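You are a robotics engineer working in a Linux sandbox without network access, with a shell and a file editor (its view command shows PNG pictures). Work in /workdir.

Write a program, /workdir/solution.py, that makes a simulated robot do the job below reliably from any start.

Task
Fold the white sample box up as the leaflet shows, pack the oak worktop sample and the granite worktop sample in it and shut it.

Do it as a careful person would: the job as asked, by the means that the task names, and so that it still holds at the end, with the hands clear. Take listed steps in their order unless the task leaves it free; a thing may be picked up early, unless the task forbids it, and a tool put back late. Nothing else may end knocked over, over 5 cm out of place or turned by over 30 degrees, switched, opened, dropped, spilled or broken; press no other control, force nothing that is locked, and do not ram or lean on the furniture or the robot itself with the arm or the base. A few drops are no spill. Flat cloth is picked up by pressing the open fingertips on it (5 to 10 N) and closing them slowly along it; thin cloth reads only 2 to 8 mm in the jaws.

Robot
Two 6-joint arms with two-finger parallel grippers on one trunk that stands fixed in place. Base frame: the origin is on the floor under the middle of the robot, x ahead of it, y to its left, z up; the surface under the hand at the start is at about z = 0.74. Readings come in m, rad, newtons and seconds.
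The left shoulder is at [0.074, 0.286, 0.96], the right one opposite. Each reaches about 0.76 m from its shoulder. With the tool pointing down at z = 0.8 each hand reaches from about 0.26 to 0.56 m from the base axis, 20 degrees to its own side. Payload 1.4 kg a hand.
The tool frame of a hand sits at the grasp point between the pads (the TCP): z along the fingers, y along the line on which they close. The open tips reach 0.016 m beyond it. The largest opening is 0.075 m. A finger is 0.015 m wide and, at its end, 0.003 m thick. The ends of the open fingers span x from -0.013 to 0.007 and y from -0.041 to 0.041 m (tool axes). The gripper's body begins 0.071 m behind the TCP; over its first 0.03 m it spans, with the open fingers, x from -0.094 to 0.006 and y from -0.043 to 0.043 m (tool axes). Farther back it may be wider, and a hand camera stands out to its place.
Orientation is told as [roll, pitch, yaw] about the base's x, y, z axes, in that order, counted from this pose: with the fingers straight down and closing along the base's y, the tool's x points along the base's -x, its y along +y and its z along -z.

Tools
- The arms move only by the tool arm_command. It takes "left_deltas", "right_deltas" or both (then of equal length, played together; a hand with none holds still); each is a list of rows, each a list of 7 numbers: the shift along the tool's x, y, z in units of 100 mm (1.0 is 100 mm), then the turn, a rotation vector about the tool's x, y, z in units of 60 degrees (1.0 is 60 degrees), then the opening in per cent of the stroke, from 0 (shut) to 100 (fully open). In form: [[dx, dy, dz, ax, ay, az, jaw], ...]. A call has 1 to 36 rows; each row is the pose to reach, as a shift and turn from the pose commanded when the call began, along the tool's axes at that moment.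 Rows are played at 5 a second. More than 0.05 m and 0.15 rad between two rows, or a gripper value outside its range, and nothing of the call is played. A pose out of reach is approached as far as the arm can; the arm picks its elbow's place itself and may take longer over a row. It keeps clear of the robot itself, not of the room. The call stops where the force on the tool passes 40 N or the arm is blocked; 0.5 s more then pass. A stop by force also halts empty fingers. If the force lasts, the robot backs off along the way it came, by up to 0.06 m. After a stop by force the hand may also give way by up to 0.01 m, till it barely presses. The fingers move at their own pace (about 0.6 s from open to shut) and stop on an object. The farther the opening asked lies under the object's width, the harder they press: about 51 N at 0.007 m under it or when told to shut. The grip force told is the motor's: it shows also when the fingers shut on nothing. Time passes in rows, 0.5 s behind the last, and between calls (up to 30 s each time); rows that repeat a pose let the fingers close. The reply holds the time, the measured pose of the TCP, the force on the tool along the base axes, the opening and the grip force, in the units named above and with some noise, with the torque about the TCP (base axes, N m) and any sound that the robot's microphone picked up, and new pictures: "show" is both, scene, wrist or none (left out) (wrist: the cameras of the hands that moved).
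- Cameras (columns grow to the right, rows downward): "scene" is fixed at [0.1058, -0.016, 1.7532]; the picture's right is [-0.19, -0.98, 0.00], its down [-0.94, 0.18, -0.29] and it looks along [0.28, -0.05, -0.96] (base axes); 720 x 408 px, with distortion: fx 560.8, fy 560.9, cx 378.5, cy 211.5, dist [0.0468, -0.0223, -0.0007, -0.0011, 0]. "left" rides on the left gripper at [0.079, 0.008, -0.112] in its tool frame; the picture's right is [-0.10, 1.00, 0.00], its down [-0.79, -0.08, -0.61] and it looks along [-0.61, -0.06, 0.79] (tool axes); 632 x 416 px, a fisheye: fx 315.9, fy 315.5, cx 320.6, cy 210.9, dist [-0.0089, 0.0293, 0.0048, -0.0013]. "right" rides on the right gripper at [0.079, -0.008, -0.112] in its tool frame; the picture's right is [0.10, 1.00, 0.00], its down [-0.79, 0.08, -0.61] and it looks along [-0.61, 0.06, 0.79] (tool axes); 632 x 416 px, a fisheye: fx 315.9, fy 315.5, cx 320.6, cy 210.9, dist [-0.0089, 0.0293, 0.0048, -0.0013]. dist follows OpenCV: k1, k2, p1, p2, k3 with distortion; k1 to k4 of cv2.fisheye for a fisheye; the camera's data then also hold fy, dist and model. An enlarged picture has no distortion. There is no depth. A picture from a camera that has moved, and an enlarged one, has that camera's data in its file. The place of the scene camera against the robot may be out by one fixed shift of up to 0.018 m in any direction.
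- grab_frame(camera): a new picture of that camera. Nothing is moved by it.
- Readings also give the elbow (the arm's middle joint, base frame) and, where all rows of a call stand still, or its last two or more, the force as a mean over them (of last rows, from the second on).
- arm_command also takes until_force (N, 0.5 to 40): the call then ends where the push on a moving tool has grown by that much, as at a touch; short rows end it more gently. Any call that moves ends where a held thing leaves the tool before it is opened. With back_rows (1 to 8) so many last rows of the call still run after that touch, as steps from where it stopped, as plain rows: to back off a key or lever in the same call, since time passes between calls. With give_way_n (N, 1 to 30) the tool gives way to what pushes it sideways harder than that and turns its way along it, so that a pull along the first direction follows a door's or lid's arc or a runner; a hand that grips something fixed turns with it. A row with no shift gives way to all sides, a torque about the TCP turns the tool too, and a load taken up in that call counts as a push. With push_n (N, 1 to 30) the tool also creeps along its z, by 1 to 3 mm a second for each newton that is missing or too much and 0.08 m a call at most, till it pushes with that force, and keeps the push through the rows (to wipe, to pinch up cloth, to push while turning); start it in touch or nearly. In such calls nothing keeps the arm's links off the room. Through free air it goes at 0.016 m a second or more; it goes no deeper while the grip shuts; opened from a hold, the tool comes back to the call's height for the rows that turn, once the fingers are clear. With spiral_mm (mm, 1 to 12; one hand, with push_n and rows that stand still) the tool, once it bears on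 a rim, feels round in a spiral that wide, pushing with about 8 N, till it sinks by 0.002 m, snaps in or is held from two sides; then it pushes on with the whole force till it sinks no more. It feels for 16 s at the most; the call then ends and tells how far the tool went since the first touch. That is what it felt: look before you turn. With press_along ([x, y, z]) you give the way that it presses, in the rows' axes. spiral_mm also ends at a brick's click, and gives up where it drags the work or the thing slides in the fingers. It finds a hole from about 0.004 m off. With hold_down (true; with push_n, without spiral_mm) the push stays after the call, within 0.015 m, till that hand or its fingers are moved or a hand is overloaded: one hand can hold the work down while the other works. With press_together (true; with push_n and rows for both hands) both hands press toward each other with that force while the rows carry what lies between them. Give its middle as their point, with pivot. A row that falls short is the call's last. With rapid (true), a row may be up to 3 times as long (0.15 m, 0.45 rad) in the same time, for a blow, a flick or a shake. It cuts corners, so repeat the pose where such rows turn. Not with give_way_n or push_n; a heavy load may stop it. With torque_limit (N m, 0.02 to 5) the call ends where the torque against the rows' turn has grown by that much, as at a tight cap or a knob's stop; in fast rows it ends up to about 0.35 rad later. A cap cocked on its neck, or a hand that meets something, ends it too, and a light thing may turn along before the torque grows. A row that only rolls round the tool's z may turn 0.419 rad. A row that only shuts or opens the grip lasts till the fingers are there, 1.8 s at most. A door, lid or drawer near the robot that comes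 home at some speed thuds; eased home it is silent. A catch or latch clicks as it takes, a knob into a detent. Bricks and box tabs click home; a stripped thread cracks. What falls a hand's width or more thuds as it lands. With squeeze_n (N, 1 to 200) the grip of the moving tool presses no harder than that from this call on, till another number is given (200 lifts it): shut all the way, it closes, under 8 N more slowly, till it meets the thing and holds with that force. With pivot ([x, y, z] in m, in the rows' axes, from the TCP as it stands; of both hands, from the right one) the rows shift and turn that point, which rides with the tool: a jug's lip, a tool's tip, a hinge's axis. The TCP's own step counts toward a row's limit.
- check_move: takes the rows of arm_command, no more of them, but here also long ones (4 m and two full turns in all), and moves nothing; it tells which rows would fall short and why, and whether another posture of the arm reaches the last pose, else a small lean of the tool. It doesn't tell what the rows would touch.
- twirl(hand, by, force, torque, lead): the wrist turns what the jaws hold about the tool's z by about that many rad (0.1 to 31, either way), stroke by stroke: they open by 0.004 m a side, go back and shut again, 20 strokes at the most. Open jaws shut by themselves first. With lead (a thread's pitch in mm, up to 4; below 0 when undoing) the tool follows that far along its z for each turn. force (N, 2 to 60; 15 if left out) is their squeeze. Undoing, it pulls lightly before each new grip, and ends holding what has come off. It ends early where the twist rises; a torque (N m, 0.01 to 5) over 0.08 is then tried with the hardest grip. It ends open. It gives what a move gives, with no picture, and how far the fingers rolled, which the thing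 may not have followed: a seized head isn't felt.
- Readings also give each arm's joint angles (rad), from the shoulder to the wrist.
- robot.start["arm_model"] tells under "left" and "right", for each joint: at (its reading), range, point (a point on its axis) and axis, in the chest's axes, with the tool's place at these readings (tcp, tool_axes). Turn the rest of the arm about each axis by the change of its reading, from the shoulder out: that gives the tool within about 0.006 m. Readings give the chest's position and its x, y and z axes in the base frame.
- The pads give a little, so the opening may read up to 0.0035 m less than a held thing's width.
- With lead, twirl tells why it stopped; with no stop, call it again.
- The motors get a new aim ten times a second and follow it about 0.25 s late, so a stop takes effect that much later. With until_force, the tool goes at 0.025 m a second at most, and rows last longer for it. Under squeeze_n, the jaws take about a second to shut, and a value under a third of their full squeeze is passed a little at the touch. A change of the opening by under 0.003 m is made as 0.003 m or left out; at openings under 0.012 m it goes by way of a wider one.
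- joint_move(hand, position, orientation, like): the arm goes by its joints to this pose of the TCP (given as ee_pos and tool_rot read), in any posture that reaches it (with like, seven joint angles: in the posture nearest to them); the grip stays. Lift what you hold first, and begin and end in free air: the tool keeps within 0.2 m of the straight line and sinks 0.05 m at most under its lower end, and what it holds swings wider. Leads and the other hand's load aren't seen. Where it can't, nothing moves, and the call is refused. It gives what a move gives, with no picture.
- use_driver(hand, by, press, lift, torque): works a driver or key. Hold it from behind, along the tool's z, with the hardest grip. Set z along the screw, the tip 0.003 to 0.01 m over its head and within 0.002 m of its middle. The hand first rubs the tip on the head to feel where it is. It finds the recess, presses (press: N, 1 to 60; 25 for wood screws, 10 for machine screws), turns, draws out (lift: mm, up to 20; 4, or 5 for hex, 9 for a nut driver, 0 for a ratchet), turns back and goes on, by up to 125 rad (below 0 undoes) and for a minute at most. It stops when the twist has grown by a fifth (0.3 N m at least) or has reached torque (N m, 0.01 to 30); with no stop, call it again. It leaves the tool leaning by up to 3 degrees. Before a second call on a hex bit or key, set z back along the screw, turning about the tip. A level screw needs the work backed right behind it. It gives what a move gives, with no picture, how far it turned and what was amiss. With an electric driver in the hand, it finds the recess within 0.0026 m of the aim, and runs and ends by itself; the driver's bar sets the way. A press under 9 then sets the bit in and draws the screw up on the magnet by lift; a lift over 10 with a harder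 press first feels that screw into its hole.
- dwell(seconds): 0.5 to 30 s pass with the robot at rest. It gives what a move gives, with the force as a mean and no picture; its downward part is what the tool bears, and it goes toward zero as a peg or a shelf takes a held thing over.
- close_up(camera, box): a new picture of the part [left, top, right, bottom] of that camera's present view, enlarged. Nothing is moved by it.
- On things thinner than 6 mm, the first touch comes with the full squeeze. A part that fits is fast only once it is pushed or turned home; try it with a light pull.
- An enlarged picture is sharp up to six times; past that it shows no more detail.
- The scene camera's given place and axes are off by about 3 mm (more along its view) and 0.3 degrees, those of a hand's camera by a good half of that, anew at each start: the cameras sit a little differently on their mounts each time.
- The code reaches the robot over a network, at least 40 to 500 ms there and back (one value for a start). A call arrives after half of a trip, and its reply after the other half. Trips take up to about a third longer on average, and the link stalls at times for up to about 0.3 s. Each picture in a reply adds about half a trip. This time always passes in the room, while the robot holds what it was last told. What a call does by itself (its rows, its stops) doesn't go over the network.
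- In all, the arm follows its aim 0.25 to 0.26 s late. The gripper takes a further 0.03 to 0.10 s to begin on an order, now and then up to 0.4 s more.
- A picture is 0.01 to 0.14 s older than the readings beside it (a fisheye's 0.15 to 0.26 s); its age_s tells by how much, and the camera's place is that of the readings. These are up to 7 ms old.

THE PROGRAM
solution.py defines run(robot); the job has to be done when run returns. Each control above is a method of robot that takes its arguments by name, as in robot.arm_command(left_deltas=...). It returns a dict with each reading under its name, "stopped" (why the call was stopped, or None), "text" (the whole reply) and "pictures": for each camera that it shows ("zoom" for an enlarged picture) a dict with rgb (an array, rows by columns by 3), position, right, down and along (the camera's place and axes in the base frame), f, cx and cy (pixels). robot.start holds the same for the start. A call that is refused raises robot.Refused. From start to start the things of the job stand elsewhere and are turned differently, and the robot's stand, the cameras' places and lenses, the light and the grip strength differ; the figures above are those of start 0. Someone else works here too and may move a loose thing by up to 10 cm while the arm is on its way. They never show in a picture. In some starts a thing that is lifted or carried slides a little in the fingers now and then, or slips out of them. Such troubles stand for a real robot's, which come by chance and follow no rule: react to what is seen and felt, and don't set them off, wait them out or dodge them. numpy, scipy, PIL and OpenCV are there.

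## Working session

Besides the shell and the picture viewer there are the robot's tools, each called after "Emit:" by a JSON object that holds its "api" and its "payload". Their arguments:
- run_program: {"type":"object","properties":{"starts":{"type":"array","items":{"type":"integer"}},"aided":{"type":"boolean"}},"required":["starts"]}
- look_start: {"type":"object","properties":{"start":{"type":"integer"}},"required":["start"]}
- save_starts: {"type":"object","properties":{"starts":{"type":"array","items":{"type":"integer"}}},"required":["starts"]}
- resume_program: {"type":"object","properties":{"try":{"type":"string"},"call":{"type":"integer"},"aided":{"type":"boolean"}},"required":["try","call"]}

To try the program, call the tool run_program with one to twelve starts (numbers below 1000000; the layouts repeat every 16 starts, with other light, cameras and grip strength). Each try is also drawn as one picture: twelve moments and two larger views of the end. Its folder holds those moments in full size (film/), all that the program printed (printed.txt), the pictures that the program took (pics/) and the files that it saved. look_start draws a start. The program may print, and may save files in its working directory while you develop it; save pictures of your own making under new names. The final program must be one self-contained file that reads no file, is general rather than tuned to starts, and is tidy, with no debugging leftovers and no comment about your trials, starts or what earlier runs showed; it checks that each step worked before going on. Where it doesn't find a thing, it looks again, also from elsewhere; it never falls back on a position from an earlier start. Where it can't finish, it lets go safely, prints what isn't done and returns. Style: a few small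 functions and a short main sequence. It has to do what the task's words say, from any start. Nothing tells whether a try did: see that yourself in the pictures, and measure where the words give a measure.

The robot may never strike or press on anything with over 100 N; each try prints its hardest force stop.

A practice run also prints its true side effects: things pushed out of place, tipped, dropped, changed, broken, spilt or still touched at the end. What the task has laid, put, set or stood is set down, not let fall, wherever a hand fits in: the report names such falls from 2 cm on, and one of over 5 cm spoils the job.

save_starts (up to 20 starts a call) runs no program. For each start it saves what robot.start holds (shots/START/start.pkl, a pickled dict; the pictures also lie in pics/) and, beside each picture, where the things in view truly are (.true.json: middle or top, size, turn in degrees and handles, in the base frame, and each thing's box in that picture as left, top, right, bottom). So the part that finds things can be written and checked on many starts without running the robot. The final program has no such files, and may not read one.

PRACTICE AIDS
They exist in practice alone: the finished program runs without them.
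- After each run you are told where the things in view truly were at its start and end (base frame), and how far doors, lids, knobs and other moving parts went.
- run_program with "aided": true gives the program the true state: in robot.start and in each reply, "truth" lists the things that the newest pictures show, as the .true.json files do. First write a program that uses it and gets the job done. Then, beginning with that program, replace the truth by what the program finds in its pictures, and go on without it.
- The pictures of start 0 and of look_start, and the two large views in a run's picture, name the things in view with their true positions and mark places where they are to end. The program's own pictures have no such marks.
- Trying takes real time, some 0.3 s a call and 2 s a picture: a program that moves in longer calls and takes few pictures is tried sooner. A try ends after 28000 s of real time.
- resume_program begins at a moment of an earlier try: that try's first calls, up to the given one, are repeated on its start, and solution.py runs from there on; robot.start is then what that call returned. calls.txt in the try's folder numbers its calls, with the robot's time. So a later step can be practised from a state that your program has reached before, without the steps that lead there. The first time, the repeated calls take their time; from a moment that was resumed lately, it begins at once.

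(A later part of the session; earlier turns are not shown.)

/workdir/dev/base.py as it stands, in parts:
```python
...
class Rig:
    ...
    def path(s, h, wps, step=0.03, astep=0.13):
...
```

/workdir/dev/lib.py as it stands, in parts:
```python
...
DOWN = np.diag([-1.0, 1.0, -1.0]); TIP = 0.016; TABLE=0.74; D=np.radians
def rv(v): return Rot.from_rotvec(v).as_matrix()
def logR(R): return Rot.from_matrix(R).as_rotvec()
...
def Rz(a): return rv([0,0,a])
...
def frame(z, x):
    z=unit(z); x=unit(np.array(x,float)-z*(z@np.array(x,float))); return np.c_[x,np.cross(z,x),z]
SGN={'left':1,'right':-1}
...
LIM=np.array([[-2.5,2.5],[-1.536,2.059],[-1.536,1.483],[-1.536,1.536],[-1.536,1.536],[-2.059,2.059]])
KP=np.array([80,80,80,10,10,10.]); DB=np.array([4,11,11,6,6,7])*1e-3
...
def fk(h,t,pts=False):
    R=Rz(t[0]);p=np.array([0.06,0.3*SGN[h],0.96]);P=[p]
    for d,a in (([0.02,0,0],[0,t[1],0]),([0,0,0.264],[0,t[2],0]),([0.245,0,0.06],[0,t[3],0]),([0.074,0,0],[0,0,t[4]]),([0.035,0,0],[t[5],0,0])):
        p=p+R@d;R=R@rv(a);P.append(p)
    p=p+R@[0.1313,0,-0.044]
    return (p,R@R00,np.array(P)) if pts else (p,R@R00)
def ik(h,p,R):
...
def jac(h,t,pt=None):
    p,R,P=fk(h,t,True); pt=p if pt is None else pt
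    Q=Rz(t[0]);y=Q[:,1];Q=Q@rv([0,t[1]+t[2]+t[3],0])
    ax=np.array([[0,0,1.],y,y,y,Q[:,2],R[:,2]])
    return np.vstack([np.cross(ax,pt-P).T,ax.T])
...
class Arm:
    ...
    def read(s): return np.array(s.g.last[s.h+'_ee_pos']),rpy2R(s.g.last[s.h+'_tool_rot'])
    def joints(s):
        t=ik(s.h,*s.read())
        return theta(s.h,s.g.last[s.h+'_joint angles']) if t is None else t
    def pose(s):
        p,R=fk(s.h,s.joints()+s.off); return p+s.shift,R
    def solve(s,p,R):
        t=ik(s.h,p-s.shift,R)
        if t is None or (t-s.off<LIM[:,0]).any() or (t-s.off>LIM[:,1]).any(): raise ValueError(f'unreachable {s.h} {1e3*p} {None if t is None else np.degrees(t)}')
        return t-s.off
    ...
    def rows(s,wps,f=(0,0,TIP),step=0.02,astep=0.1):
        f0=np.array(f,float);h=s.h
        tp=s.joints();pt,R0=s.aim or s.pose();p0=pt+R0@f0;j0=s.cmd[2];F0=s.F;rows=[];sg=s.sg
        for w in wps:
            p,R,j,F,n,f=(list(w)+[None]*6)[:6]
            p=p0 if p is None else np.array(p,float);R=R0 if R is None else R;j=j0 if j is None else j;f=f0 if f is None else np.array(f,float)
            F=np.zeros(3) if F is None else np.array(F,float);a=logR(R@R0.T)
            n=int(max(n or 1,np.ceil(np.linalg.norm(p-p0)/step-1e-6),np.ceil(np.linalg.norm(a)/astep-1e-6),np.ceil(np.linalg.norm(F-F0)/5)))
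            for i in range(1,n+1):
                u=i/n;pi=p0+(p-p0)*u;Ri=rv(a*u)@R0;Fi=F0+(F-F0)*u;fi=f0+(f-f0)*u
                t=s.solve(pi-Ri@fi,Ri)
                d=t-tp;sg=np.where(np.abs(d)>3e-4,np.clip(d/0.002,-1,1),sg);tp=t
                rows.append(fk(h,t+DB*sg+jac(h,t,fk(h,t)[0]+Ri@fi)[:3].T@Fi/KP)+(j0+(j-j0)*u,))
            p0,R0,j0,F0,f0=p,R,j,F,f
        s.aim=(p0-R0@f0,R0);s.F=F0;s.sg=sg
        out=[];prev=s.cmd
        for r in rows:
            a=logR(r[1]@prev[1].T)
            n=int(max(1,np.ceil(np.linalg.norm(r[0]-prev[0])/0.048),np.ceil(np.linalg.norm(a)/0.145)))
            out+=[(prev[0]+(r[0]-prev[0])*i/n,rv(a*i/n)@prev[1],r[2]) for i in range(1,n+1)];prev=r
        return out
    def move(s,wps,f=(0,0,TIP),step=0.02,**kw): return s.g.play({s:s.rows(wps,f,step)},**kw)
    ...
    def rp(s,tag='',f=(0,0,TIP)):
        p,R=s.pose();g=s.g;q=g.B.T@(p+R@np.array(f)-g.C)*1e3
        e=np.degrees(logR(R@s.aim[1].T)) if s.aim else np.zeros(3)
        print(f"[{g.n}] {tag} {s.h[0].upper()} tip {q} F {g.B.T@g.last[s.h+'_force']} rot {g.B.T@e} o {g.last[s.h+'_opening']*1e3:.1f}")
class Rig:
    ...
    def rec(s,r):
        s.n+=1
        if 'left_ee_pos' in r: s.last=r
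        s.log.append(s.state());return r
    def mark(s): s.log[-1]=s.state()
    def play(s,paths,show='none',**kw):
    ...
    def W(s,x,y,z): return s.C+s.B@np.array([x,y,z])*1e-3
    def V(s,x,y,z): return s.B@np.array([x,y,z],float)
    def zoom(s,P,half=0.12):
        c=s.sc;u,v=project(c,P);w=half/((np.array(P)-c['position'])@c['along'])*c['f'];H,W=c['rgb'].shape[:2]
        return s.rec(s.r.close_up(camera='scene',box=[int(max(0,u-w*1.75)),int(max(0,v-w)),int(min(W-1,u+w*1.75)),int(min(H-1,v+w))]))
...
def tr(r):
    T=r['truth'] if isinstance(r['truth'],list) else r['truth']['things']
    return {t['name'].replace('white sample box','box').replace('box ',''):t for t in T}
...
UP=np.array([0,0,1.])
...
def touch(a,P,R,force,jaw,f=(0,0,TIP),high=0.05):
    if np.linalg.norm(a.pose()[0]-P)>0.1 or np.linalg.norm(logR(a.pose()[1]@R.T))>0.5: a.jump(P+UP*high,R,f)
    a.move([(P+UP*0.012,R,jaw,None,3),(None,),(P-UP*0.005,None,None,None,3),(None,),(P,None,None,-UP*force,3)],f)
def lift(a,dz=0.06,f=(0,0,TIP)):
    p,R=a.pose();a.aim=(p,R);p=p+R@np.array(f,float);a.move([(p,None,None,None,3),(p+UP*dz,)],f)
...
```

View /tmp/a.png

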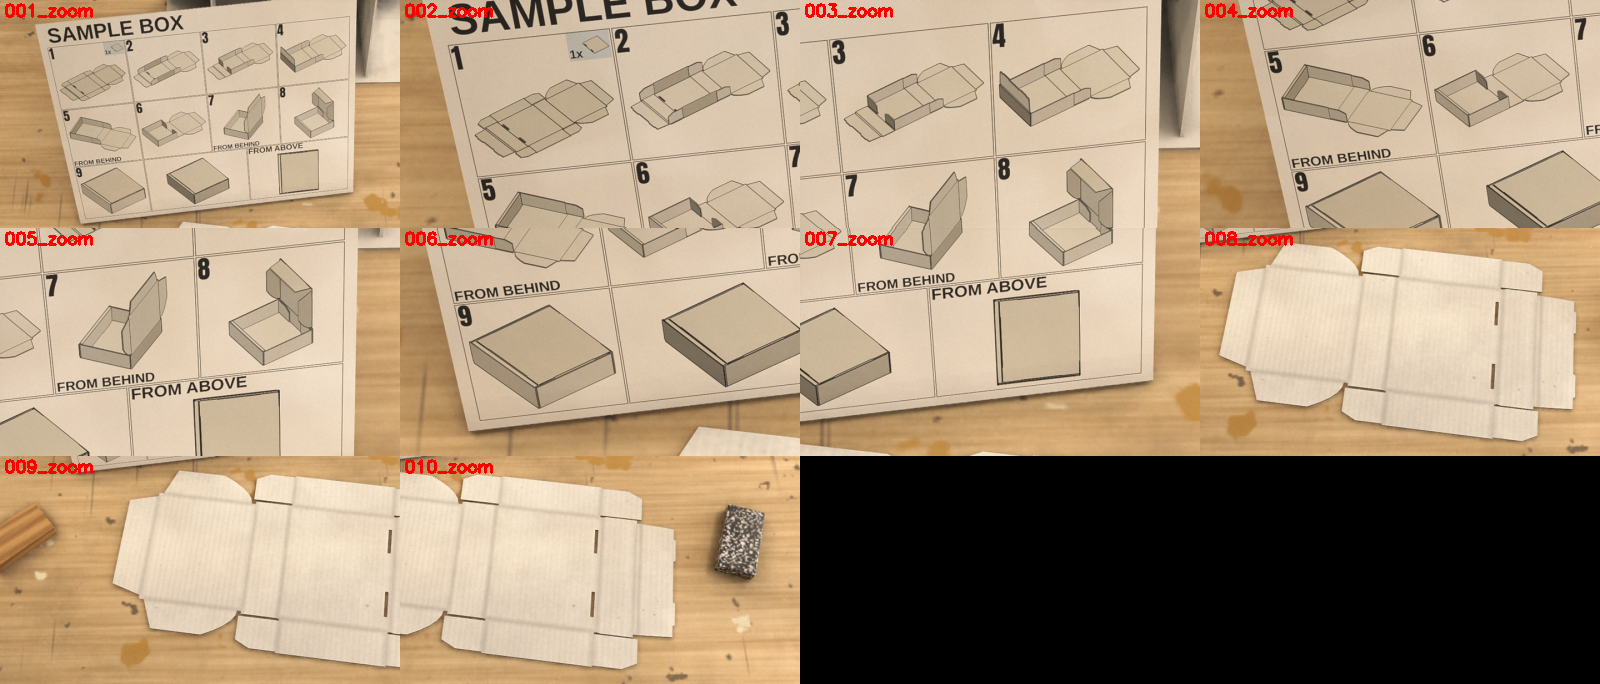

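```bash
cd /workdir/dev; cat > lib2.py <<'EOF'

def rect(x0,x1,y0,y1): return [(x0,y0),(x1,y0),(x1,y1),(x0,y1)]
def mirror(P): return P+[(-x,y) for x,y in P[::-1]]
PANELS={'floor':(None,0,(0,0),rect(-86.4,86.4,-76.5,76.7)),
 'front':('floor',76.5,(0,-1),rect(-88.5,88.5,-125.5,-76.5)),'top':('front',125.5,(0,-1),rect(-83.5,83.5,-132.3,-125.5)),
 'inner':('top',132.3,(0,-1),mirror([(31,-181),(34,-184),(63,-184),(66,-181),(81.5,-181),(83.5,-132.3)])),
 'back':('floor',76.7,(0,1),rect(-87.5,87.5,76.7,125.7)),'lid':('back',125.7,(0,1),rect(-83,83,125.7,268.7)),
 'flap':('lid',268.7,(0,1),mirror([(78,268.7),(78,271.5),(66,312)]))}
for s_,n_ in((-1,'l'),(1,'r')):
    sx=lambda P:[(s_*x,y) for x,y in P]
    PANELS[n_+'s']=('floor',86.4,(s_,0),sx(rect(86.4,136.5,-74.5,74.5)))
    PANELS[n_+'fe']=(n_+'s',73.3,(0,-1),sx([(90,-73.3),(90,-134),(124,-134),(134.5,-114),(134.5,-73.3)]))
    PANELS[n_+'be']=(n_+'s',73.3,(0,1),sx([(90,73.3),(134.5,73.3),(134.5,112),(124,131),(90,131)]))
    PANELS[n_+'w']=('lid',82.1,(s_,0),sx([(82.1,133.5),(90,134.5),(100,141),(110,154),(124,178),(124,249),(82.1,264)]))
NAMES={'left side':'ls','right side':'rs','left front ear':'lfe','right front ear':'rfe','left back ear':'lbe','right back ear':'rbe','front wall':'front','wall top':'top','inner wall':'inner','back wall':'back','lid':'lid','lid flap':'flap','left lid wing':'lw','right lid wing':'rw'}
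MID=0.0014
def panel(g,name,ang=None):
    ang=g.mem.setdefault('ang',{}) if ang is None else ang
    par,dist,u,_=PANELS[name]
    if par is None: return g.B,g.C+UP*MID
    R,p=panel(g,par,ang);u=np.r_[u,0.];h=u*dist*1e-3;Q=rv(np.cross(u,UP)*D(ang.get(name,0)))
    return R@Q,p+R@(h-Q@h)
def rim(P,step=8):
    P=np.array(P,float);return np.vstack([np.linspace(a,b,int(np.linalg.norm(b-a)/step)+1,endpoint=False) for a,b in zip(P,np.roll(P,-1,0))])*1e-3
RIMS={k:np.c_[rim(v[3]),np.zeros(len(rim(v[3])))] for k,v in PANELS.items()}
def cloud(g,**ang):
    ang=dict(g.mem.setdefault('ang',{}),**ang);out=[]
    for k in PANELS:
        R,p=panel(g,k,ang);out.append(RIMS[k]@R.T+p)
    P=np.vstack(out);return P[P[:,2]>TABLE+0.006]
HAND=np.array([[-94,-43,-101,6,43,-71],[-85,-62,-145,0,62,-101],[0,-28,-155,103,28,-92],[-80,-38,-240,-8,38,-145]])*1e-3
CORN=np.array([[b[3*i],b[1+3*j],b[2+3*k]] for b in HAND for i in(0,1) for j in(0,1) for k in(0,1)])
def clearance(g,p,R,pts):
    c=CORN@R.T+p;m=c[:,2].min()-TABLE
    m=min(m,np.maximum(c[:,0]-0.165,c[:,2]-0.9).min(),(g.mem.get('foot',9)+0.25*(c[:,2]-TABLE)-c[:,0]).min())
    if len(pts):
        q=((pts-p)@R)[:,None];m=min(m,np.maximum(HAND[:,:3]-q,q-HAND[:,3:]).max(2).min())
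    return m
def rate(g,a,poses):
    m=c=9
    for p,R,pts in poses:
        t=ik(a.h,p-a.shift,R)
        if t is None: return -9,-9
        t=t-a.off;m=min(m,np.minimum(t-LIM[:,0],LIM[:,1]-t).min(),(t[2]+1.33)*0.4)
        if m<0: return m,-9
        c=min(c,clearance(g,p,R,pts))
    return m,c
def best(g,options,tag=''):
    top=None
    for a,key,cost,poses in options:
        m,c=rate(g,a,poses);s=min(m/0.25,1)+min(c/0.02,1)-cost-(9 if m<0.05 or c<0.002 else 0)
        if top is None or s>top[0]: top=(s,a,key,m,c)
    print(f' plan {tag} {top[1].h} {top[2]} m {top[3]:.2f} c {top[4]*1e3:.0f}')
    if top[0]<-5: raise ValueError('no plan '+tag)
    return top[1],top[2]
def go(a,p,R,f=(0,0,TIP),jaw=None):
    g=a.g;p=np.array(p,float)-R@np.array(f,float);t1=a.solve(p,R);t0=a.joints();pts=cloud(g);jaw=a.cmd[2] if jaw is None else jaw
    U=np.linspace(0,1,int(np.abs(t1-t0).max()/0.1)+3)[1:];low=min(p[2],a.pose()[0][2],0.87)-0.01;top=None
    for bump in (0,0.1,0.2,0.35,0.5):
        T=[np.clip(t0+(t1-t0)*u-np.sin(np.pi*u)*bump*np.array([0,1,0,-0.5,0,0]),LIM[:,0]+0.03,LIM[:,1]-0.03) for u in U]
        P=[fk(a.h,t+a.off) for t in T];c=min(min(clearance(g,q,Q,pts),0.015,q[2]-low+0.015) for q,Q in P)
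        if top is None or c>top[0]+0.002: top=(c,T)
    rows=[];prev=a.cmd
    for t in top[1]:
        r=fk(a.h,t);w=logR(r[1]@prev[1].T);n=int(max(1,np.ceil(np.linalg.norm(r[0]-prev[0])/0.048),np.ceil(np.linalg.norm(w)/0.145)))
        rows+=[(prev[0]+(r[0]-prev[0])*i/n,rv(w*i/n)@prev[1],jaw) for i in range(1,n+1)];prev=r
    a.aim=(p,R);a.F=np.zeros(3);a.sg=np.zeros(6)
    return g.play({a:rows},squeeze_n=200)
def park(a):
    s=SGN[a.h];p=np.array([0.27,0.36*s,0.97])
    if np.linalg.norm(a.pose()[0]-p)>0.04: go(a,p,DOWN,(0,0,0))
def other(a): return a.g.L if a.h=='right' else a.g.R
def see(g,tag='',cam='scene',quiet=False):
    r=g.rec(g.r.grab_frame(camera=cam));T=tr(r);b=T.get('box');s='';ang=g.mem.setdefault('ang',{})
    if b:
        y0=np.degrees(np.arctan2(g.B[1,0],g.B[0,0]));dy=(b['yaw']-y0+90)%180-90
        s=f"moved {1e3*g.B.T@(np.array(b['centre'])-g.C)} {dy:.0f}"+(f" tilt {b['tilt']}" if b['tilt'] else '')
        if not quiet: g.C=np.r_[b['centre'][:2],TABLE];g.B=Rz(D(y0+dy))
    new={NAMES[k]:t['now'] for k,t in T.items() if k in NAMES}
    print(f'[{g.n}]',tag,s,' '.join(f'{k}={v:.0f}' for k,v in new.items() if abs(v-ang.get(k,0))>1))
    if not quiet: ang.update(new);g.mark()
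    return T
def ratchet(g,name,L,goal,along,base=None,ph1=35,dmax=52,dbg=True):
    """one stroke of a fold with one finger standing on the panel's flat parent"""
    par,dist,u2,_=PANELS[name];u=g.V(*u2,0);ax=np.cross(u,UP);th0=g.mem['ang'].get(name,0)
    d=min(dmax,70-L*np.cos(D(th0)));s0=L*np.sin(D(th0))+1.5
    reach=(s0+d*np.sin(D(ph1)))/L;last=reach>1.15
    th1=goal if last else min(goal,ph1+np.degrees(np.arcsin(min(reach,1))))
    def gap(th,ph):
        if th-ph<90: return d*np.cos(D(ph))+L*np.cos(D(th-ph))+1.5
        return (d*np.sin(D(th))+3)/np.sin(D(th-ph))
    thm=min(th1,ph1+90);path=[(th0+(thm-th0)*k,ph1*k) for k in np.linspace(0,1,8)]
    if not last: path=[(min(th1,ph+np.degrees(np.arcsin(min(1,(s0+d*np.sin(D(ph)))/L)))),ph) for _,ph in path]
    path+=[(t,ph1) for t in np.linspace(thm,th1,int((th1-thm)/7)+2)[1:]]
    def setup(y,be,flip):
        Rt=lambda ph:rv(ax*D(ph))@rv(u*D(be))@frame(-UP,flip*ax)
        sy=np.sign(Rt(0)[:,1]@u);fx=-0.003+0.008*np.clip(-Rt(0)[2,0]*8,-1,1)
        return g.C+u*(dist-d)*1e-3+g.V(*np.abs(u2[::-1]),0)*y*1e-3+UP*0.003,Rt,lambda o:np.array([fx,-sy*(o*5e-4+0.001),TIP])
    clouds=[cloud(g,**{name:t}) for t in (th0,path[3][0],thm,th1)]
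    def options():
        for y in along:
            for be in (0,-10,10,-20,20,-30,30):
                for flip in (1,-1):
                    P,Rt,fi=setup(y,be,flip);hov=UP*(s0+12)*1e-3
                    poses=[(P+h-Rt(ph)@fi(o),Rt(ph),c) for h,ph,o,c in ((hov,0,75,clouds[0]),(0,0,75,clouds[0]),(0,path[3][1],gap(*path[3]),clouds[1]),(0,ph1,gap(thm,ph1),clouds[2]),(0,ph1,gap(th1,ph1),clouds[3]),(UP*0.03,ph1,75,clouds[0]))]
                    for a in (g.L,g.R): yield a,(y,be,flip),abs(be)/60+abs(y-np.mean(along))/400+0.15*(g.mem.get('used')!=(a.h,flip)),poses
    a,key=best(g,options(),f'{name} d {d:.0f} to {th1:.0f}');P,Rt,fi=setup(*key);g.mem['used']=(a.h,key[2])
    park(other(a));f=fi(75);ph0=-2.3 if th0<8 else 0;Fz=-UP*24;lat=-u*3
    go(a,P+UP*(s0+15)*1e-3,Rt(ph0),f,100)
    a.move([(P+UP*0.008,),(None,),(P-UP*0.005,None,None,None,3),(None,),(P,None,None,Fz*0.6,3)],f)
    if dbg: a.rp('down',f)
    jaw=lambda o:float(np.clip(o/0.75,0,100));bias=0 if last else 8
    o=gap(th0,0)
    wps=[(P,None,jaw(o-bias),Fz,2,fi(o)),(P,None,None,Fz+lat,2,fi(o))]
    for th,ph in path[1:]:
        o=gap(th,ph);wps.append((P,Rt(ph),jaw(max(o-bias,gap(goal,ph))),Fz+lat*(1+(th>110)),1,fi(o)))
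    a.move(wps+[(P,None,None,Fz+lat,2,fi(o))],f,squeeze_n=24 if last else 12)
    o=g.last[a.h+'_opening']*1e3
    if dbg: a.rp(f"g {g.last[a.h+'_grasp_force']}",fi(o));see(g,'held',quiet=True)
    p,R=a.pose();P=p+R@fi(o);a.aim=(p,R)
    a.move([(P,None,100,Fz*0.5,5,f),(P,None,100,Fz*0.5,1,f),(P,None,100,None,2,f),(P+UP*0.04,None,None,None,2,f)],fi(o))
    see(g,'free')
def crease(g,name,L,rest,along,**kw):
    goal=rest/0.6+11
    for i in range(7):
        if g.mem['ang'].get(name,0)>rest-4: return
        ratchet(g,name,L,goal,along,**kw)
EOF
cat > mk.sh <<'EOF'
cat lib.py lib2.py $( [ -f lib3.py ] && echo lib3.py ) $1 > ../solution.py; python3 -m py_compile ../solution.py
EOF
cat > g1.py <<'EOF'
FROM=('019_start8',45)
def main(g,W,V,L,R):
    g.mem['foot']=0.585;see(g)
    crease(g,'ls',50,87,(-50,-25,0,25,50))
EOF
sh mk.sh g1.py
```

```text
(no output)
```

Emit:
{"api": "resume_program", "payload": {"try": "019_start8", "call": 45, "aided": true}}

```text
start 8: the program ran to its end; ended at 127 s after 43 calls; force stops 0; side effects: none; picture: runs/032_start8/film.png
truly, at the start (base frame, m): white sample box middle [0.435, -0.031, 0.741], turned 4.0 degrees; oak worktop sample middle [0.518, 0.355, 0.75], turned 154.0 degrees; white sample box inside top [0.435, -0.03, 0.743], turned 4.0 degrees; granite worktop sample middle [0.533, -0.407, 0.75], turned 36.0 degrees; white sample box left lid wing middle [0.321, 0.162, 0.741], turned to 0.0 degrees (shut 90.0, open 0.0); white sample box left front ear middle [0.331, -0.141, 0.741], turned to -0.0 degrees (shut 90.0, open 0.0); white sample box lid middle [0.421, 0.165, 0.741], turned to 0.0 degrees (shut 90.0, open 0.0); white sample box lid flap middle [0.415, 0.257, 0.741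], turned to 0.0 degrees (shut 90.0, open 0.0); white sample box inner wall middle [0.446, -0.188, 0.741], turned to 0.0 degrees (shut 90.0, open 0.0); white sample box wall top middle [0.444, -0.16, 0.741], turned to -0.0 degrees (shut 90.0, open 0.0); white sample box left back ear middle [0.317, 0.061, 0.741], turned to 0.0 degrees (shut 90.0, open 0.0); white sample box back wall middle [0.428, 0.07, 0.741], turned to -0.0 degrees (shut 90.0, open 0.0); white sample box front wall middle [0.442, -0.132, 0.741], turned to -0.0 degrees (shut 90.0, open 0.0); white sample box left side middle [0.324, -0.039, 0.741], turned to 0.0 degrees (shut 90.0, open 0.0); white sample box right lid wing middle [0.521, 0.176, 0.741], turned to 0.0 degrees (shut 90.0, open 0.0); white sample box right back ear middle [0.539, 0.077, 0.741], turned to 0.0 degrees (shut 90.0, open 0.0)
truly, at the end (base frame, m): white sample box middle [0.437, -0.038, 0.741], turned 4.0 degrees; oak worktop sample middle [0.518, 0.355, 0.75], turned 154.0 degrees; white sample box inside top [0.437, -0.037, 0.743], turned 4.0 degrees; granite worktop sample middle [0.533, -0.407, 0.75], turned 36.0 degrees; white sample box left back ear middle [0.337, 0.055, 0.766], turned to -6.4 degrees (shut 90.0, open 0.0); white sample box left side middle [0.348, -0.045, 0.766], turned to 84.1 degrees (shut 90.0, open 0.0); white sample box back wall middle [0.429, 0.063, 0.742], turned to 0.1 degrees (shut 90.0, open 0.0); white sample box lid middle [0.422, 0.158, 0.742], turned to -0.2 degrees (shut 90.0, open 0.0); white sample box left lid wing middle [0.321, 0.153, 0.742], turned to 0.0 degrees (shut 90.0, open 0.0); white sample box left front ear middle [0.353, -0.148, 0.766], turned to -6.4 degrees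 (shut 90.0, open 0.0); white sample box front wall middle [0.445, -0.139, 0.742], turned to 0.2 degrees (shut 90.0, open 0.0); white sample box right back ear middle [0.54, 0.071, 0.742], turned to 0.2 degrees (shut 90.0, open 0.0); white sample box right side middle [0.548, -0.03, 0.742], turned to 0.1 degrees (shut 90.0, open 0.0); white sample box wall top middle [0.447, -0.167, 0.742], turned to -0.0 degrees (shut 90.0, open 0.0); white sample box right lid wing middle [0.522, 0.169, 0.742], turned to 0.1 degrees (shut 90.0, open 0.0); white sample box inner wall middle [0.449, -0.195, 0.742], turned to -0.0 degrees (shut 90.0, open 0.0)
truly, parts that move: white sample box left lid wing turns from 90 (shut) to 0 (open) degrees: 0 at the start, 0 to 0 on the way, 0 at the end; white sample box left front ear turns from 90 (shut) to 0 (open) degrees: -0 at the start, -24 to -0 on the way, -6.4 at the end; white sample box lid turns from 90 (shut) to 0 (open) degrees: 0 at the start, -0.2 to 0 on the way, -0.2 at the end; white sample box lid flap turns from 90 (shut) to 0 (open) degrees: 0 at the start, 0 to 0 on the way, 0 at the end; white sample box inner wall turns from 90 (shut) to 0 (open) degrees: 0 at the start, 0 to 0 on the way, -0 at the end; white sample box wall top turns from 90 (shut) to 0 (open) degrees: -0 at the start, -0 to -0 on the way, -0 at the end; white sample box left back ear turns from 90 (shut) to 0 (open) degrees: 0 at the start, -23.9 to 0.2 on the way, -6.4 at the end; white sample box back wall turns from 90 (shut) to 0 (open) degrees: -0 at the start, -0 to 0.2 on the way, 0.1 at the end
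[46]  moved [0. 0. 1.] 0 
 plan ls d 20 to 50 left (50, 20, 1) m 0.25 c 62
[48] down L tip [-69.   52.9   2.7] F [ 3.2 -1.5 11.6] rot [ 0.7  0.8 -0.1] o 74.6
[49] g 8.4 L tip [-68.9  55.2   1.6] F [-5.7  1.4 23.9] rot [ 1.4 -0.2 -0.6] o 59.1
[50] held moved [-3.   0.2  1. ] 0 ls=51
[52] free moved [-3.   0.2  1. ] 0 ls=23
 plan ls d 24 to 78 left (50, 20, 1) m 0.24 c 51
[54] down L tip [-64.9  53.    2.3] F [ 1.5 -2.  11. ] rot [0.9 0.4 0.2] o 74.8
[55] g 8.0 L tip [-63.4  53.9   1.7] F [-4.5  1.2 23.9] rot [ 0.7 -0.3 -0.5] o 52.2
[56] held moved [0. 0. 1.] 0 ls=77
[58] free moved [0. 0. 1.] 0 ls=38
 plan ls d 31 to 125 left (0, 30, 1) m 0.29 c 24
[60] down L tip [-56.8   3.2   2.3] F [ 0.4 -1.2 11.3] rot [ 0.9 -0.1 -0. ] o 75.0
[61] g 2.5 L tip [-52.7   3.8   1.3] F [-7.9  1.5 24.7] rot [ 1.1 -1.6 -0.8] o 20.7
[62] held moved [ 0.9 -2.1  1. ] 0 ls=135
[64] free moved [ 0.9 -2.1  1. ] 0 ls=68 lbe=-1 lfe=-1
 plan ls d 51 to 156 left (25, 30, 1) m 0.26 c 23
[66] down L tip [-38.1  29.    1.6] F [-2.3  1.  11.7] rot [1.4 0.1 0.3] o 75.0
[67] g 5.9 L tip [-33.8  29.8   1.2] F [-0.5 -1.1 24.8] rot [ 1.7 -0.9 -0.7] o 29.0
[68] held moved [ 1.9 -2.1  1. ] 0 ls=142 lbe=-17 lfe=-17
[70] free moved [ 1.9 -2.1  1. ] 0 ls=76
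 plan ls d 52 to 156 left (25, 30, 1) m 0.24 c 22
[72] down L tip [-37.4  29.5   1.8] F [-0.9 -0.  11.3] rot [1.3 0.3 0.4] o 74.9
[73] g 5.2 L tip [-34.5  30.2   1.2] F [-0.2 -1.2 24.7] rot [ 1.6 -0.2 -0.5] o 28.6
[74] held moved [-0.1 -1.   1. ] 0 ls=144 lbe=-21 lfe=-21
[76] free moved [-0.1 -1.   1. ] 0 ls=80 lbe=-4 lfe=-4
 plan ls d 52 to 156 left (25, 30, 1) m 0.24 c 21
[78] down L tip [-37.5  27.8   1.9] F [ 0.4 -0.  12.4] rot [1.1 0.1 0.3] o 75.0
[79] g 6.1 L tip [-32.8  28.6   1.1] F [-1.3 -2.2 25.6] rot [ 1.8 -1.1 -0.9] o 29.3
[80] held moved [ 0.9 -1.1  1. ] 0 ls=144 lbe=-22 lfe=-22
[82] free moved [ 0.9 -1.1  1. ] 0 ls=82
 plan ls d 52 to 156 left (50, 30, 1) m 0.28 c 23
[84] down L tip [-35.3  54.4   1.5] F [-1.3 -0.1 10.1] rot [ 1.1 -0.   0.3] o 74.9
[85] g 5.4 L tip [-33.2  54.1   1. ] F [-5.8  1.2 25.1] rot [ 1.5 -0.5 -0.7] o 28.8
[86] held moved [ 0.9 -1.1  1. ] 0 lbe=-24 ls=145 lfe=-24
[88] free moved [ 0.9 -1.1  1. ] 0 lbe=-6 ls=84 lfe=-6
```

```bash
cd /workdir/dev; python3 - <<'EOF'
s=open('lib2.py').read()
s=s.replace("return (d*np.sin(D(th))+3)/np.sin(D(th-ph))","return (1.5+(d-2.5)*np.sin(D(th))+3.3*np.cos(D(th)))/np.sin(D(th-ph))")
s=s.replace("dmax=52,dbg=True)","dmax=52,dbg=True,hold=0)")
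s=s.replace("    o=g.last[a.h+'_opening']*1e3\n    if dbg","    if hold and th1>100: g.rec(g.r.dwell(seconds=hold))\n    o=g.last[a.h+'_opening']*1e3\n    if dbg")
s=s.replace("def crease(g,name,L,rest,along,**kw):\n    goal=rest/0.6+11\n","def crease(g,name,L,rest,goal,along,**kw):\n")
s=s.replace(">rest-4: return",">rest: return")
open('lib2.py','w').write(s)
EOF
cat > g1.py <<'EOF'
FROM=('032_start8',88)
def main(g,W,V,L,R):
    crease(g,'rs',50,82,145,(-50,-25,0,25,50),hold=6)
    g.zoom(g.C,0.14)
EOF
sh mk.sh g1.py
```

```text
(no output)
```

Emit:
{"api": "resume_program", "payload": {"try": "032_start8", "call": 88, "aided": true}}

```text
start 8: the program ran to its end; ended at 223 s after 44 calls; force stops 1, the hardest at 40 N; side effects: none; picture: runs/033_start8/film.png
truly, at the start (base frame, m): white sample box middle [0.435, -0.031, 0.741], turned 4.0 degrees; oak worktop sample middle [0.518, 0.355, 0.75], turned 154.0 degrees; white sample box inside top [0.435, -0.03, 0.743], turned 4.0 degrees; granite worktop sample middle [0.533, -0.407, 0.75], turned 36.0 degrees; white sample box left lid wing middle [0.321, 0.162, 0.741], turned to 0.0 degrees (shut 90.0, open 0.0); white sample box left front ear middle [0.331, -0.141, 0.741], turned to -0.0 degrees (shut 90.0, open 0.0); white sample box lid middle [0.421, 0.165, 0.741], turned to 0.0 degrees (shut 90.0, open 0.0); white sample box lid flap middle [0.415, 0.257, 0.741], turned to 0.0 degrees (shut 90.0, open 0.0); white sample box inner wall middle [0.446, -0.188, 0.741], turned to 0.0 degrees (shut 90.0, open 0.0); white sample box wall top middle [0.444, -0.16, 0.741], turned to -0.0 degrees (shut 90.0, open 0.0); white sample box left back ear middle [0.317, 0.061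, 0.741], turned to 0.0 degrees (shut 90.0, open 0.0); white sample box back wall middle [0.428, 0.07, 0.741], turned to -0.0 degrees (shut 90.0, open 0.0); white sample box front wall middle [0.442, -0.132, 0.741], turned to -0.0 degrees (shut 90.0, open 0.0); white sample box left side middle [0.324, -0.039, 0.741], turned to 0.0 degrees (shut 90.0, open 0.0); white sample box right lid wing middle [0.521, 0.176, 0.741], turned to 0.0 degrees (shut 90.0, open 0.0); white sample box right back ear middle [0.539, 0.077, 0.741], turned to 0.0 degrees (shut 90.0, open 0.0)
truly, at the end (base frame, m): white sample box middle [0.411, -0.031, 0.741], turned 3.0 degrees; oak worktop sample middle [0.518, 0.355, 0.75], turned 154.0 degrees; white sample box inside top [0.411, -0.029, 0.743], turned 3.0 degrees; granite worktop sample middle [0.533, -0.407, 0.75], turned 36.0 degrees; white sample box right side middle [0.522, -0.025, 0.746], turned to 11.5 degrees (shut 90.0, open 0.0); white sample box right front ear middle [0.527, -0.128, 0.747], turned to 0.4 degrees (shut 90.0, open 0.0); white sample box front wall middle [0.416, -0.132, 0.742], turned to 0.4 degrees (shut 90.0, open 0.0); white sample box wall top middle [0.417, -0.16, 0.742], turned to -0.0 degrees (shut 90.0, open 0.0); white sample box inner wall middle [0.419, -0.187, 0.742], turned to -0.0 degrees (shut 90.0, open 0.0); white sample box right back ear middle [0.516, 0.075, 0.747], turned to 0.6 degrees (shut 90.0, open 0.0); white sample box back wall middle [0.406, 0.07, 0.741], turned to -0.0 degrees (shut 90.0, open 0.0); leaflet middle [0.683, -0.026, 0.873], turned -88.0 degrees; white sample box left side middle [0.322, -0.035, 0.766], turned to 83.4 degrees (shut 90.0, open 0.0); white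 sample box left front ear middle [0.324, -0.137, 0.765], turned to -6.5 degrees (shut 90.0, open 0.0); white sample box left back ear middle [0.314, 0.065, 0.765], turned to -6.4 degrees (shut 90.0, open 0.0); white sample box right lid wing middle [0.502, 0.174, 0.742], turned to 0.7 degrees (shut 90.0, open 0.0)
truly, parts that move: white sample box left lid wing turns from 90 (shut) to 0 (open) degrees: 0 at the start, 0 to 0 on the way, 0 at the end; white sample box left front ear turns from 90 (shut) to 0 (open) degrees: -0 at the start, -24 to -0 on the way, -6.5 at the end; white sample box lid turns from 90 (shut) to 0 (open) degrees: 0 at the start, -0.2 to 0.3 on the way, -0 at the end; white sample box lid flap turns from 90 (shut) to 0 (open) degrees: 0 at the start, 0 to 0 on the way, 0 at the end; white sample box inner wall turns from 90 (shut) to 0 (open) degrees: 0 at the start, 0 to 0 on the way, -0 at the end; white sample box wall top turns from 90 (shut) to 0 (open) degrees: -0 at the start, -0 to -0 on the way, -0 at the end; white sample box left back ear turns from 90 (shut) to 0 (open) degrees: 0 at the start, -23.9 to 0.2 on the way, -6.4 at the end; white sample box back wall turns from 90 (shut) to 0 (open) degrees: -0 at the start, -0.1 to 0.7 on the way, -0 at the end
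  2.9] F [ 0.3 -0.8 15.9] rot [ 2.2  0.9 -0.4] o 74.6
STOPPED stopped in row 14 (left hand): the arm was blocked (hand on something outside); the commanded pose is now the measured one []
[97] g 0.0 L tip [65.5 50.7 10.3] F [-1.9  1.9  2.3] rot [0. 0. 0.] o 49.1
[98] held moved [-2.8  2.3  1. ] 0 rs=10
[100] free moved [-3.8  2.3  2. ] 0 rs=10
 plan rs d 21 to 62 left (25, -30, -1) m 0.24 c 24
[102] down L tip [59.4 31.8  3.3] F [ 0.6 -2.7 16.3] rot [ 2.6  0.9 -0.9] o 74.5
STOPPED stopped in row 14 (left hand): the arm was blocked (hand on something outside); the commanded pose is now the measured one []
[103] g 0.1 L tip [65.1 26.9  6.6] F [-3.9  2.9  2.6] rot [0. 0. 0.] o 54.7
[104] held moved [0.1 1.  1. ] 0 
[106] free moved [-1.9  1.2  1. ] 0 
 plan rs d 21 to 61 left (25, -30, -1) m 0.25 c 26
[108] down L tip [58.  33.7  3.1] F [-5.8  1.8 16.3] rot [ 3.3  1.3 -0.9] o 74.5
STOPPED stopped in row 14 (left hand): the arm was blocked (hand on something outside); the commanded pose is now the measured one []
[109] g 0.0 L tip [69.9 26.2 10.3] F [-2.5  2.6  3.1] rot [0. 0. 0.] o 55.2
[110] held moved [-0.9  1.1  1. ] 0 
[112] free moved [-2.8  2.3  2. ] 0 
 plan rs d 21 to 61 left (25, -30, -1) m 0.27 c 29
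[114] down L tip [56.5 33.5  3.4] F [-2.   0.2 17.7] rot [ 2.9  1.4 -1.3] o 74.2
STOPPED stopped in row 14 (left hand): the arm was blocked (hand on something outside); the commanded pose is now the measured one []
[115] g 0.1 L tip [65.2 26.5  9.1] F [-3.   2.6  4.2] rot [0. 0. 0.] o 58.4
[116] held moved [-0.9  1.1  1. ] 0 
[118] free moved [-3.8  2.3  1. ] 0 
 plan rs d 21 to 60 right (-50, 0, -1) m 0.23 c 18
[121] down R tip [ 66.7 -53.4   0. ] F [ 4.7  0.5 12.9] rot [-0.7  0.  -0. ] o 75.0
STOPPED stopped in row 14 (right hand): the force on the tool passed its limit at 40 N (the readings are from after the stop); the commanded pose is now the measured one []
[122] g 0.1 R tip [ 72.  -52.8   3.8] F [ 0.3 -0.8 -0.1] rot [0. 0. 0.] o 54.7
[123] held moved [-2.   0.2  1. ] -1 rs=25
[125] free moved [-3.   0.3  1. ] -1 rs=25
 plan rs d 25 to 82 right (-50, 10, -1) m 0.25 c 22
[127] down R tip [ 54.7 -55.2  -0.9] F [-4.2 -1.6 13.2] rot [-1.8  1.1  1.1] o 74.8
STOPPED stopped in row 14 (right hand): the arm was blocked (hand on something outside); the commanded pose is now the measured one []
[128] g 0.1 R tip [ 59.6 -51.2   4. ] F [-4.1 -0.8  2.1] rot [0. 0. 0.] o 48.7
[129] held moved [-5.   0.3  1. ] -1 rs=11
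[131] free moved [-6.1 -0.6  1. ] -1 rs=12
```

```bash
cd /workdir/dev; cat > t.py <<'EOF'
exec(open('lib.py').read());exec(open('lib2.py').read())
np.set_printoptions(precision=2)
def f(h,C,u,d,y,be,flip,ph,F=24,lat=3):
    B=Rz(D(4));u=B@[u,0,0];ax=np.cross(u,UP);R=rv(ax*D(ph))@rv(u*D(be))@frame(-UP,flip*ax)
    sy=np.sign(R[:,1]@u);fi=np.array([0,-sy*0.028,TIP]);P=np.r_[C,0.743]+u*(86.4-d)*1e-3+B@[0,y*1e-3,0]
    t=ik(h,P-R@fi,R);J=jac(h,t,P)[:3];dt=J.T@(-UP*F-u*lat)/KP;p,Q=fk(h,t+dt)
    print(h,ph,'t',np.degrees(t).round(),'dt',dt,'dp',np.linalg.norm(p-(P-R@fi)).round(3),'dR',np.linalg.norm(logR(Q@R.T)).round(2))
for ph in (0,35): f('left',(.435,-.031),-1,20,50,20,1,ph)
f('left',(.435,-.031),-1,52,50,30,1,35,lat=6)
for ph in (0,20,28,35): f('left',(.43,-.031),1,21,25,-30,-1,ph)
for ph in (0,20,28,35): f('right',(.42,-.031),1,21,-50,0,-1,ph)
EOF
python3 t.py; grep -n "97\b\|122\b" ../runs/033_start8/calls.txt | cut -c1-300; head -12 ../runs/033_start8/printed.txt
```

```text
left 0 t [-44.  37.  19.  19. -13.  40.] dt [ 0.01  0.11  0.06  0.08  0.03 -0.01] dp 0.087 dR 0.26
left 35 t [-34.  62. -26.  69. -37.  51.] dt [ 0.01  0.11  0.04 -0.23  0.19  0.05] dp 0.087 dR 0.22
left 35 t [-29.  63. -25.  64. -44.  53.] dt [ 0.02  0.11  0.03 -0.25  0.25  0.06] dp 0.099 dR 0.29
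left 0 t [-28.  65. -33.  41. -25.  54.] dt [-0.01  0.16  0.09  0.13  0.1   0.02] dp 0.143 dR 0.38
left 20 t [-32.  50.  -1.   7. -13.  55.] dt [-0.01  0.16  0.1   0.3   0.01 -0.02] dp 0.189 dR 0.57
left 28 t [-34.  47.   9.  -5.  -8.  56.] dt [-0.01  0.16  0.11  0.36 -0.03 -0.03] dp 0.207 dR 0.63
left 35 t [-36.  46.  15. -16.  -4.  58.] dt [-0.01  0.16  0.11  0.4  -0.05 -0.05] dp 0.22 dR 0.68
right 0 t [ 22.  63. -31.  58.   0. 108.] dt [ 0.01  0.15  0.08  0.04 -0.1  -0.01] dp 0.114 dR 0.29
right 20 t [ 24.  45.   5.  20.  -7. 109.] dt [ 0.01  0.15  0.1   0.25 -0.04 -0.05] dp 0.164 dR 0.5
right 28 t [ 25.  42.  16.   6. -10. 109.] dt [ 0.01  0.15  0.1   0.32 -0.02 -0.06] dp 0.186 dR 0.58
right 35 t [ 26.  40.  24.  -7. -13. 109.] dt [ 0.01  0.15  0.1   0.38  0.   -0.07] dp 0.204 dR 0.65
73:73 97.2 s arm_command
74:74 97.4 s grab_frame
97:97 149.5 s arm_command
122:122 206.1 s arm_command
 plan rs d 20 to 50 left (50, -30, -1) m 0.24 c 15
[90] down L tip [65.5 53.3  2.4] F [-9.1  3.9 12.8] rot [ 1.4 -0.6 -0.9] o 74.8
STOPPED stopped in row 15 (left hand): the arm was blocked (hand on something outside); the commanded pose is now the measured one []
[91] g 0.0 L tip [72.7 48.2  9.7] F [-2.6  2.4  2. ] rot [0. 0. 0.] o 57.5
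[92] held moved [-2.   0.1  1. ] 1 rs=23
[94] free moved [-3.9  1.3  1. ] 1 rs=23
 plan rs d 24 to 78 left (50, -30, -1) m 0.28 c 25
[96] down L tip [58.6 55.9  2.9] F [ 0.3 -0.8 15.9] rot [ 2.2  0.9 -0.4] o 74.6
STOPPED stopped in row 14 (left hand): the arm was blocked (hand on something outside); the commanded pose is now the measured one []
[97] g 0.0 L tip [65.5 50.7 10.3] F [-1.9  1.9  2.3] rot [0. 0. 0.] o 49.1
[98] held moved [-2.8  2.3  1. ] 0 rs=10
[100] free moved [-3.8  2.3  2. ] 0 rs=10
```

```bash
cd /workdir/dev; cat > g1.py <<'EOF'
FROM=('032_start8',88)
def main(g,W,V,L,R):
    park(L);a=R;np.set_printoptions(precision=2)
    for P,Q in ((W(0,-140,3),frame([1,0.3,-0.8],[-1,0,0])),(W(70,-100,3),frame([0.35,0.1,-1],[-1,0,0])),(W(0,-140,3),frame([-0.2,0.8,-0.8],[0,-1,0]))):
        f=np.array([0,0,TIP]);go(a,P+UP*0.03,Q,f,0);touch(a,P,Q,10,0)
        for F in (14,18,21,24,27,30,33):
            t=a.solve(P-Q@f,Q);dt=jac(a.h,t,P)[:3].T@(-UP*F)/KP;p,Q2=fk(a.h,t+dt)
            r=a.move([(P,None,None,-UP*F,3)])
            print(F,dt[1:5],'dp %.3f dR %.2f'%(np.linalg.norm(p-P+Q@f),np.linalg.norm(logR(Q2@Q.T))),r['right_force'],np.round((a.pose()[0]+a.pose()[1]@f-P)*1e3))
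            if r['stopped']: break
        lift(a)
EOF
sh mk.sh g1.py
```

```text
(no output)
```

Emit:
{"api": "resume_program", "payload": {"try": "032_start8", "call": 88}}

```text
start 8: the program ran to its end; ended at 181 s after 27 calls; force stops 0; side effects: none; picture: runs/034_start8/film.png
truly, at the start (base frame, m): white sample box middle [0.435, -0.031, 0.741], turned 4.0 degrees; oak worktop sample middle [0.518, 0.355, 0.75], turned 154.0 degrees; white sample box inside top [0.435, -0.03, 0.743], turned 4.0 degrees; granite worktop sample middle [0.533, -0.407, 0.75], turned 36.0 degrees; white sample box left lid wing middle [0.321, 0.162, 0.741], turned to 0.0 degrees (shut 90.0, open 0.0); white sample box left front ear middle [0.331, -0.141, 0.741], turned to -0.0 degrees (shut 90.0, open 0.0); white sample box lid middle [0.421, 0.165, 0.741], turned to 0.0 degrees (shut 90.0, open 0.0); white sample box lid flap middle [0.415, 0.257, 0.741], turned to 0.0 degrees (shut 90.0, open 0.0); white sample box inner wall middle [0.446, -0.188, 0.741], turned to 0.0 degrees (shut 90.0, open 0.0); white sample box wall top middle [0.444, -0.16, 0.741], turned to -0.0 degrees (shut 90.0, open 0.0); white sample box left back ear middle [0.317, 0.061, 0.741], turned to 0.0 degrees (shut 90.0, open 0.0); white sample box back wall middle [0.428, 0.07, 0.741], turned to -0.0 degrees (shut 90.0, open 0.0); white sample box front wall middle [0.442, -0.132, 0.741], turned to -0.0 degrees (shut 90.0, open 0.0); white sample box left side middle [0.324, -0.039, 0.741], turned to 0.0 degrees (shut 90.0, open 0.0); white sample box right lid wing middle [0.521, 0.176, 0.741], turned to 0.0 degrees (shut 90.0, open 0.0); white sample box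 right back ear middle [0.539, 0.077, 0.741], turned to 0.0 degrees (shut 90.0, open 0.0)
truly, at the end (base frame, m): white sample box middle [0.437, -0.038, 0.742], turned 4.0 degrees; oak worktop sample middle [0.518, 0.355, 0.75], turned 154.0 degrees; white sample box inside top [0.437, -0.037, 0.743], turned 4.0 degrees; granite worktop sample middle [0.533, -0.407, 0.75], turned 36.0 degrees; white sample box inner wall middle [0.449, -0.194, 0.742], turned to 0.5 degrees (shut 90.0, open 0.0); white sample box wall top middle [0.447, -0.167, 0.742], turned to -0.5 degrees (shut 90.0, open 0.0); white sample box front wall middle [0.445, -0.139, 0.742], turned to -0.1 degrees (shut 90.0, open 0.0); white sample box left front ear middle [0.353, -0.147, 0.766], turned to -6.4 degrees (shut 90.0, open 0.0); white sample box right front ear middle [0.556, -0.132, 0.742], turned to 0.2 degrees (shut 90.0, open 0.0); white sample box left side middle [0.348, -0.045, 0.766], turned to 84.1 degrees (shut 90.0, open 0.0); white sample box right side middle [0.548, -0.03, 0.742], turned to 0.1 degrees (shut 90.0, open 0.0); white sample box back wall middle [0.429, 0.063, 0.742], turned to 0.0 degrees (shut 90.0, open 0.0); white sample box left back ear middle [0.337, 0.055, 0.766], turned to -6.4 degrees (shut 90.0, open 0.0); white sample box lid flap middle [0.415, 0.25, 0.742], turned to 0.0 degrees (shut 90.0, open 0.0); white sample box right back ear middle [0.54, 0.071, 0.742], turned to 0.1 degrees (shut 90.0, open 0.0); leaflet middle [0.683, -0.026, 0.873], turned -88.0 degrees
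truly, parts that move: white sample box left lid wing turns from 90 (shut) to 0 (open) degrees: 0 at the start, 0 to 0 on the way, 0 at the end; white sample box left front ear turns from 90 (shut) to 0 (open) degrees: -0 at the start, -6.4 to -0 on the way, -6.4 at the end; white sample box lid turns from 90 (shut) to 0 (open) degrees: 0 at the start, -0.2 to 0 on the way, -0.2 at the end; white sample box lid flap turns from 90 (shut) to 0 (open) degrees: 0 at the start, 0 to 0 on the way, 0 at the end; white sample box inner wall turns from 90 (shut) to 0 (open) degrees: 0 at the start, 0 to 0.6 on the way, 0.5 at the end; white sample box wall top turns from 90 (shut) to 0 (open) degrees: -0 at the start, -0.5 to 0.7 on the way, -0.5 at the end; white sample box left back ear turns from 90 (shut) to 0 (open) degrees: 0 at the start, -6.4 to 0 on the way, -6.4 at the end; white sample box back wall turns from 90 (shut) to 0 (open) degrees: -0 at the start, -0 to 0.1 on the way, 0 at the end
14 [ 0.07  0.04  0.24 -0.02] dp 0.103 dR 0.36 [-0.9, 0.5, 14.9] [-2. -1. -1.]
18 [ 0.09  0.05  0.31 -0.03] dp 0.132 dR 0.46 [-4.1, -2.1, 20.3] [-3. -0. -3.]
STOPPED stopped in row 3 (right hand): the arm was blocked (hand on something outside); the commanded pose is now the measured one []
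21 [ 0.1   0.06  0.37 -0.04] dp 0.154 dR 0.53 [-0.6, 0.0, 0.2] [4. 2. 5.]
14 [ 0.08  0.05  0.06 -0.02] dp 0.069 dR 0.20 [-2.6, -1.1, 16.6] [-11.  -6.  -3.]
18 [ 0.1   0.06  0.08 -0.03] dp 0.088 dR 0.26 [1.5, 0.5, 20.6] [-12.  -5.  -3.]
21 [ 0.12  0.07  0.1  -0.03] dp 0.103 dR 0.30 [0.5, -0.5, 24.3] [-14.  -7.  -5.]
24 [ 0.14  0.08  0.11 -0.04] dp 0.117 dR 0.34 [-0.4, 0.3, 24.0] [-15.  -6.  -5.]
27 [ 0.16  0.09  0.12 -0.04] dp 0.131 dR 0.38 [2.6, 0.9, 28.2] [-17.  -9. -10.]
30 [ 0.17  0.1   0.14 -0.04] dp 0.145 dR 0.42 [1.0, -1.0, 28.7] [-19.  -7. -11.]
STOPPED stopped in row 3 (right hand): the arm was blocked (hand on something outside); the commanded pose is now the measured one []
33 [ 0.19  0.11  0.15 -0.05] dp 0.158 dR 0.46 [1.2, 0.6, 6.3] [-9. -5. -1.]
14 [ 0.07  0.03 -0.07 -0.14] dp 0.045 dR 0.11 [-1.3, 0.7, 15.7] [-8. -1. -0.]
18 [ 0.08  0.04 -0.09 -0.18] dp 0.059 dR 0.15 [2.0, 0.5, 19.5] [-11.  -2.  -1.]
21 [ 0.1   0.04 -0.11 -0.21] dp 0.069 dR 0.18 [-0.8, 1.1, 21.8] [-6. -4. -2.]
24 [ 0.11  0.05 -0.12 -0.24] dp 0.079 dR 0.21 [-0.4, -0.6, 24.5] [-7. -3. -2.]
27 [ 0.13  0.05 -0.14 -0.27] dp 0.088 dR 0.24 [1.0, -0.1, 26.8] [-7. -4. -3.]
30 [ 0.14  0.06 -0.15 -0.3 ] dp 0.098 dR 0.27 [1.1, 0.6, 29.7] [-9. -4. -4.]
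33 [ 0.15  0.07 -0.17 -0.33] dp 0.108 dR 0.30 [-0.3, -0.3, 31.6] [-10.  -5.  -7.]
```

```bash
cd /workdir/dev; python3 - <<'EOF'
s=open('lib.py').read()
s=s.replace("rows.append(fk(h,t+DB*sg+jac(h,t,fk(h,t)[0]+Ri@fi)[:3].T@Fi/KP)+(j0+(j-j0)*u,))",
"q=fk(h,t)[0];dt=jac(h,t,q+Ri@fi)[:3].T@Fi/KP;dt*=min(1,0.132/(1e-9+np.linalg.norm(fk(h,t+dt)[0]-q)))\n                rows.append(fk(h,t+DB*sg+dt)+(j0+(j-j0)*u,))")
open('lib.py','w').write(s)
s=open('lib2.py').read()
s=s.replace("for a in (g.L,g.R): yield a,(y,be,flip),abs(be)/60+","for a in (g.L,g.R): yield a,(y,be,flip),max(0,24-strength(a,*poses[3][:2]))/10+abs(be)/60+")
s=s.replace("def best(g","""def strength(a,p,R):
    t=ik(a.h,p,R)
    if t is None: return 0
    J=jac(a.h,t)[:3];return 0.132/np.linalg.norm((J/KP)@J[2])
def best(g""")
s=s.replace("lat=-u*3\n","lat=-u*3;print(' strength %.0f'%strength(a,P-Rt(ph1)@fi(40),Rt(ph1)))\n")
open('lib2.py','w').write(s)
EOF
cat > g1.py <<'EOF'
FROM=('032_start8',88)
def main(g,W,V,L,R):
    crease(g,'rs',50,82,145,(-50,-25,0,25,50),hold=6)
    g.zoom(g.C,0.14)
EOF
sh mk.sh g1.py
```

```text
(no output)
```

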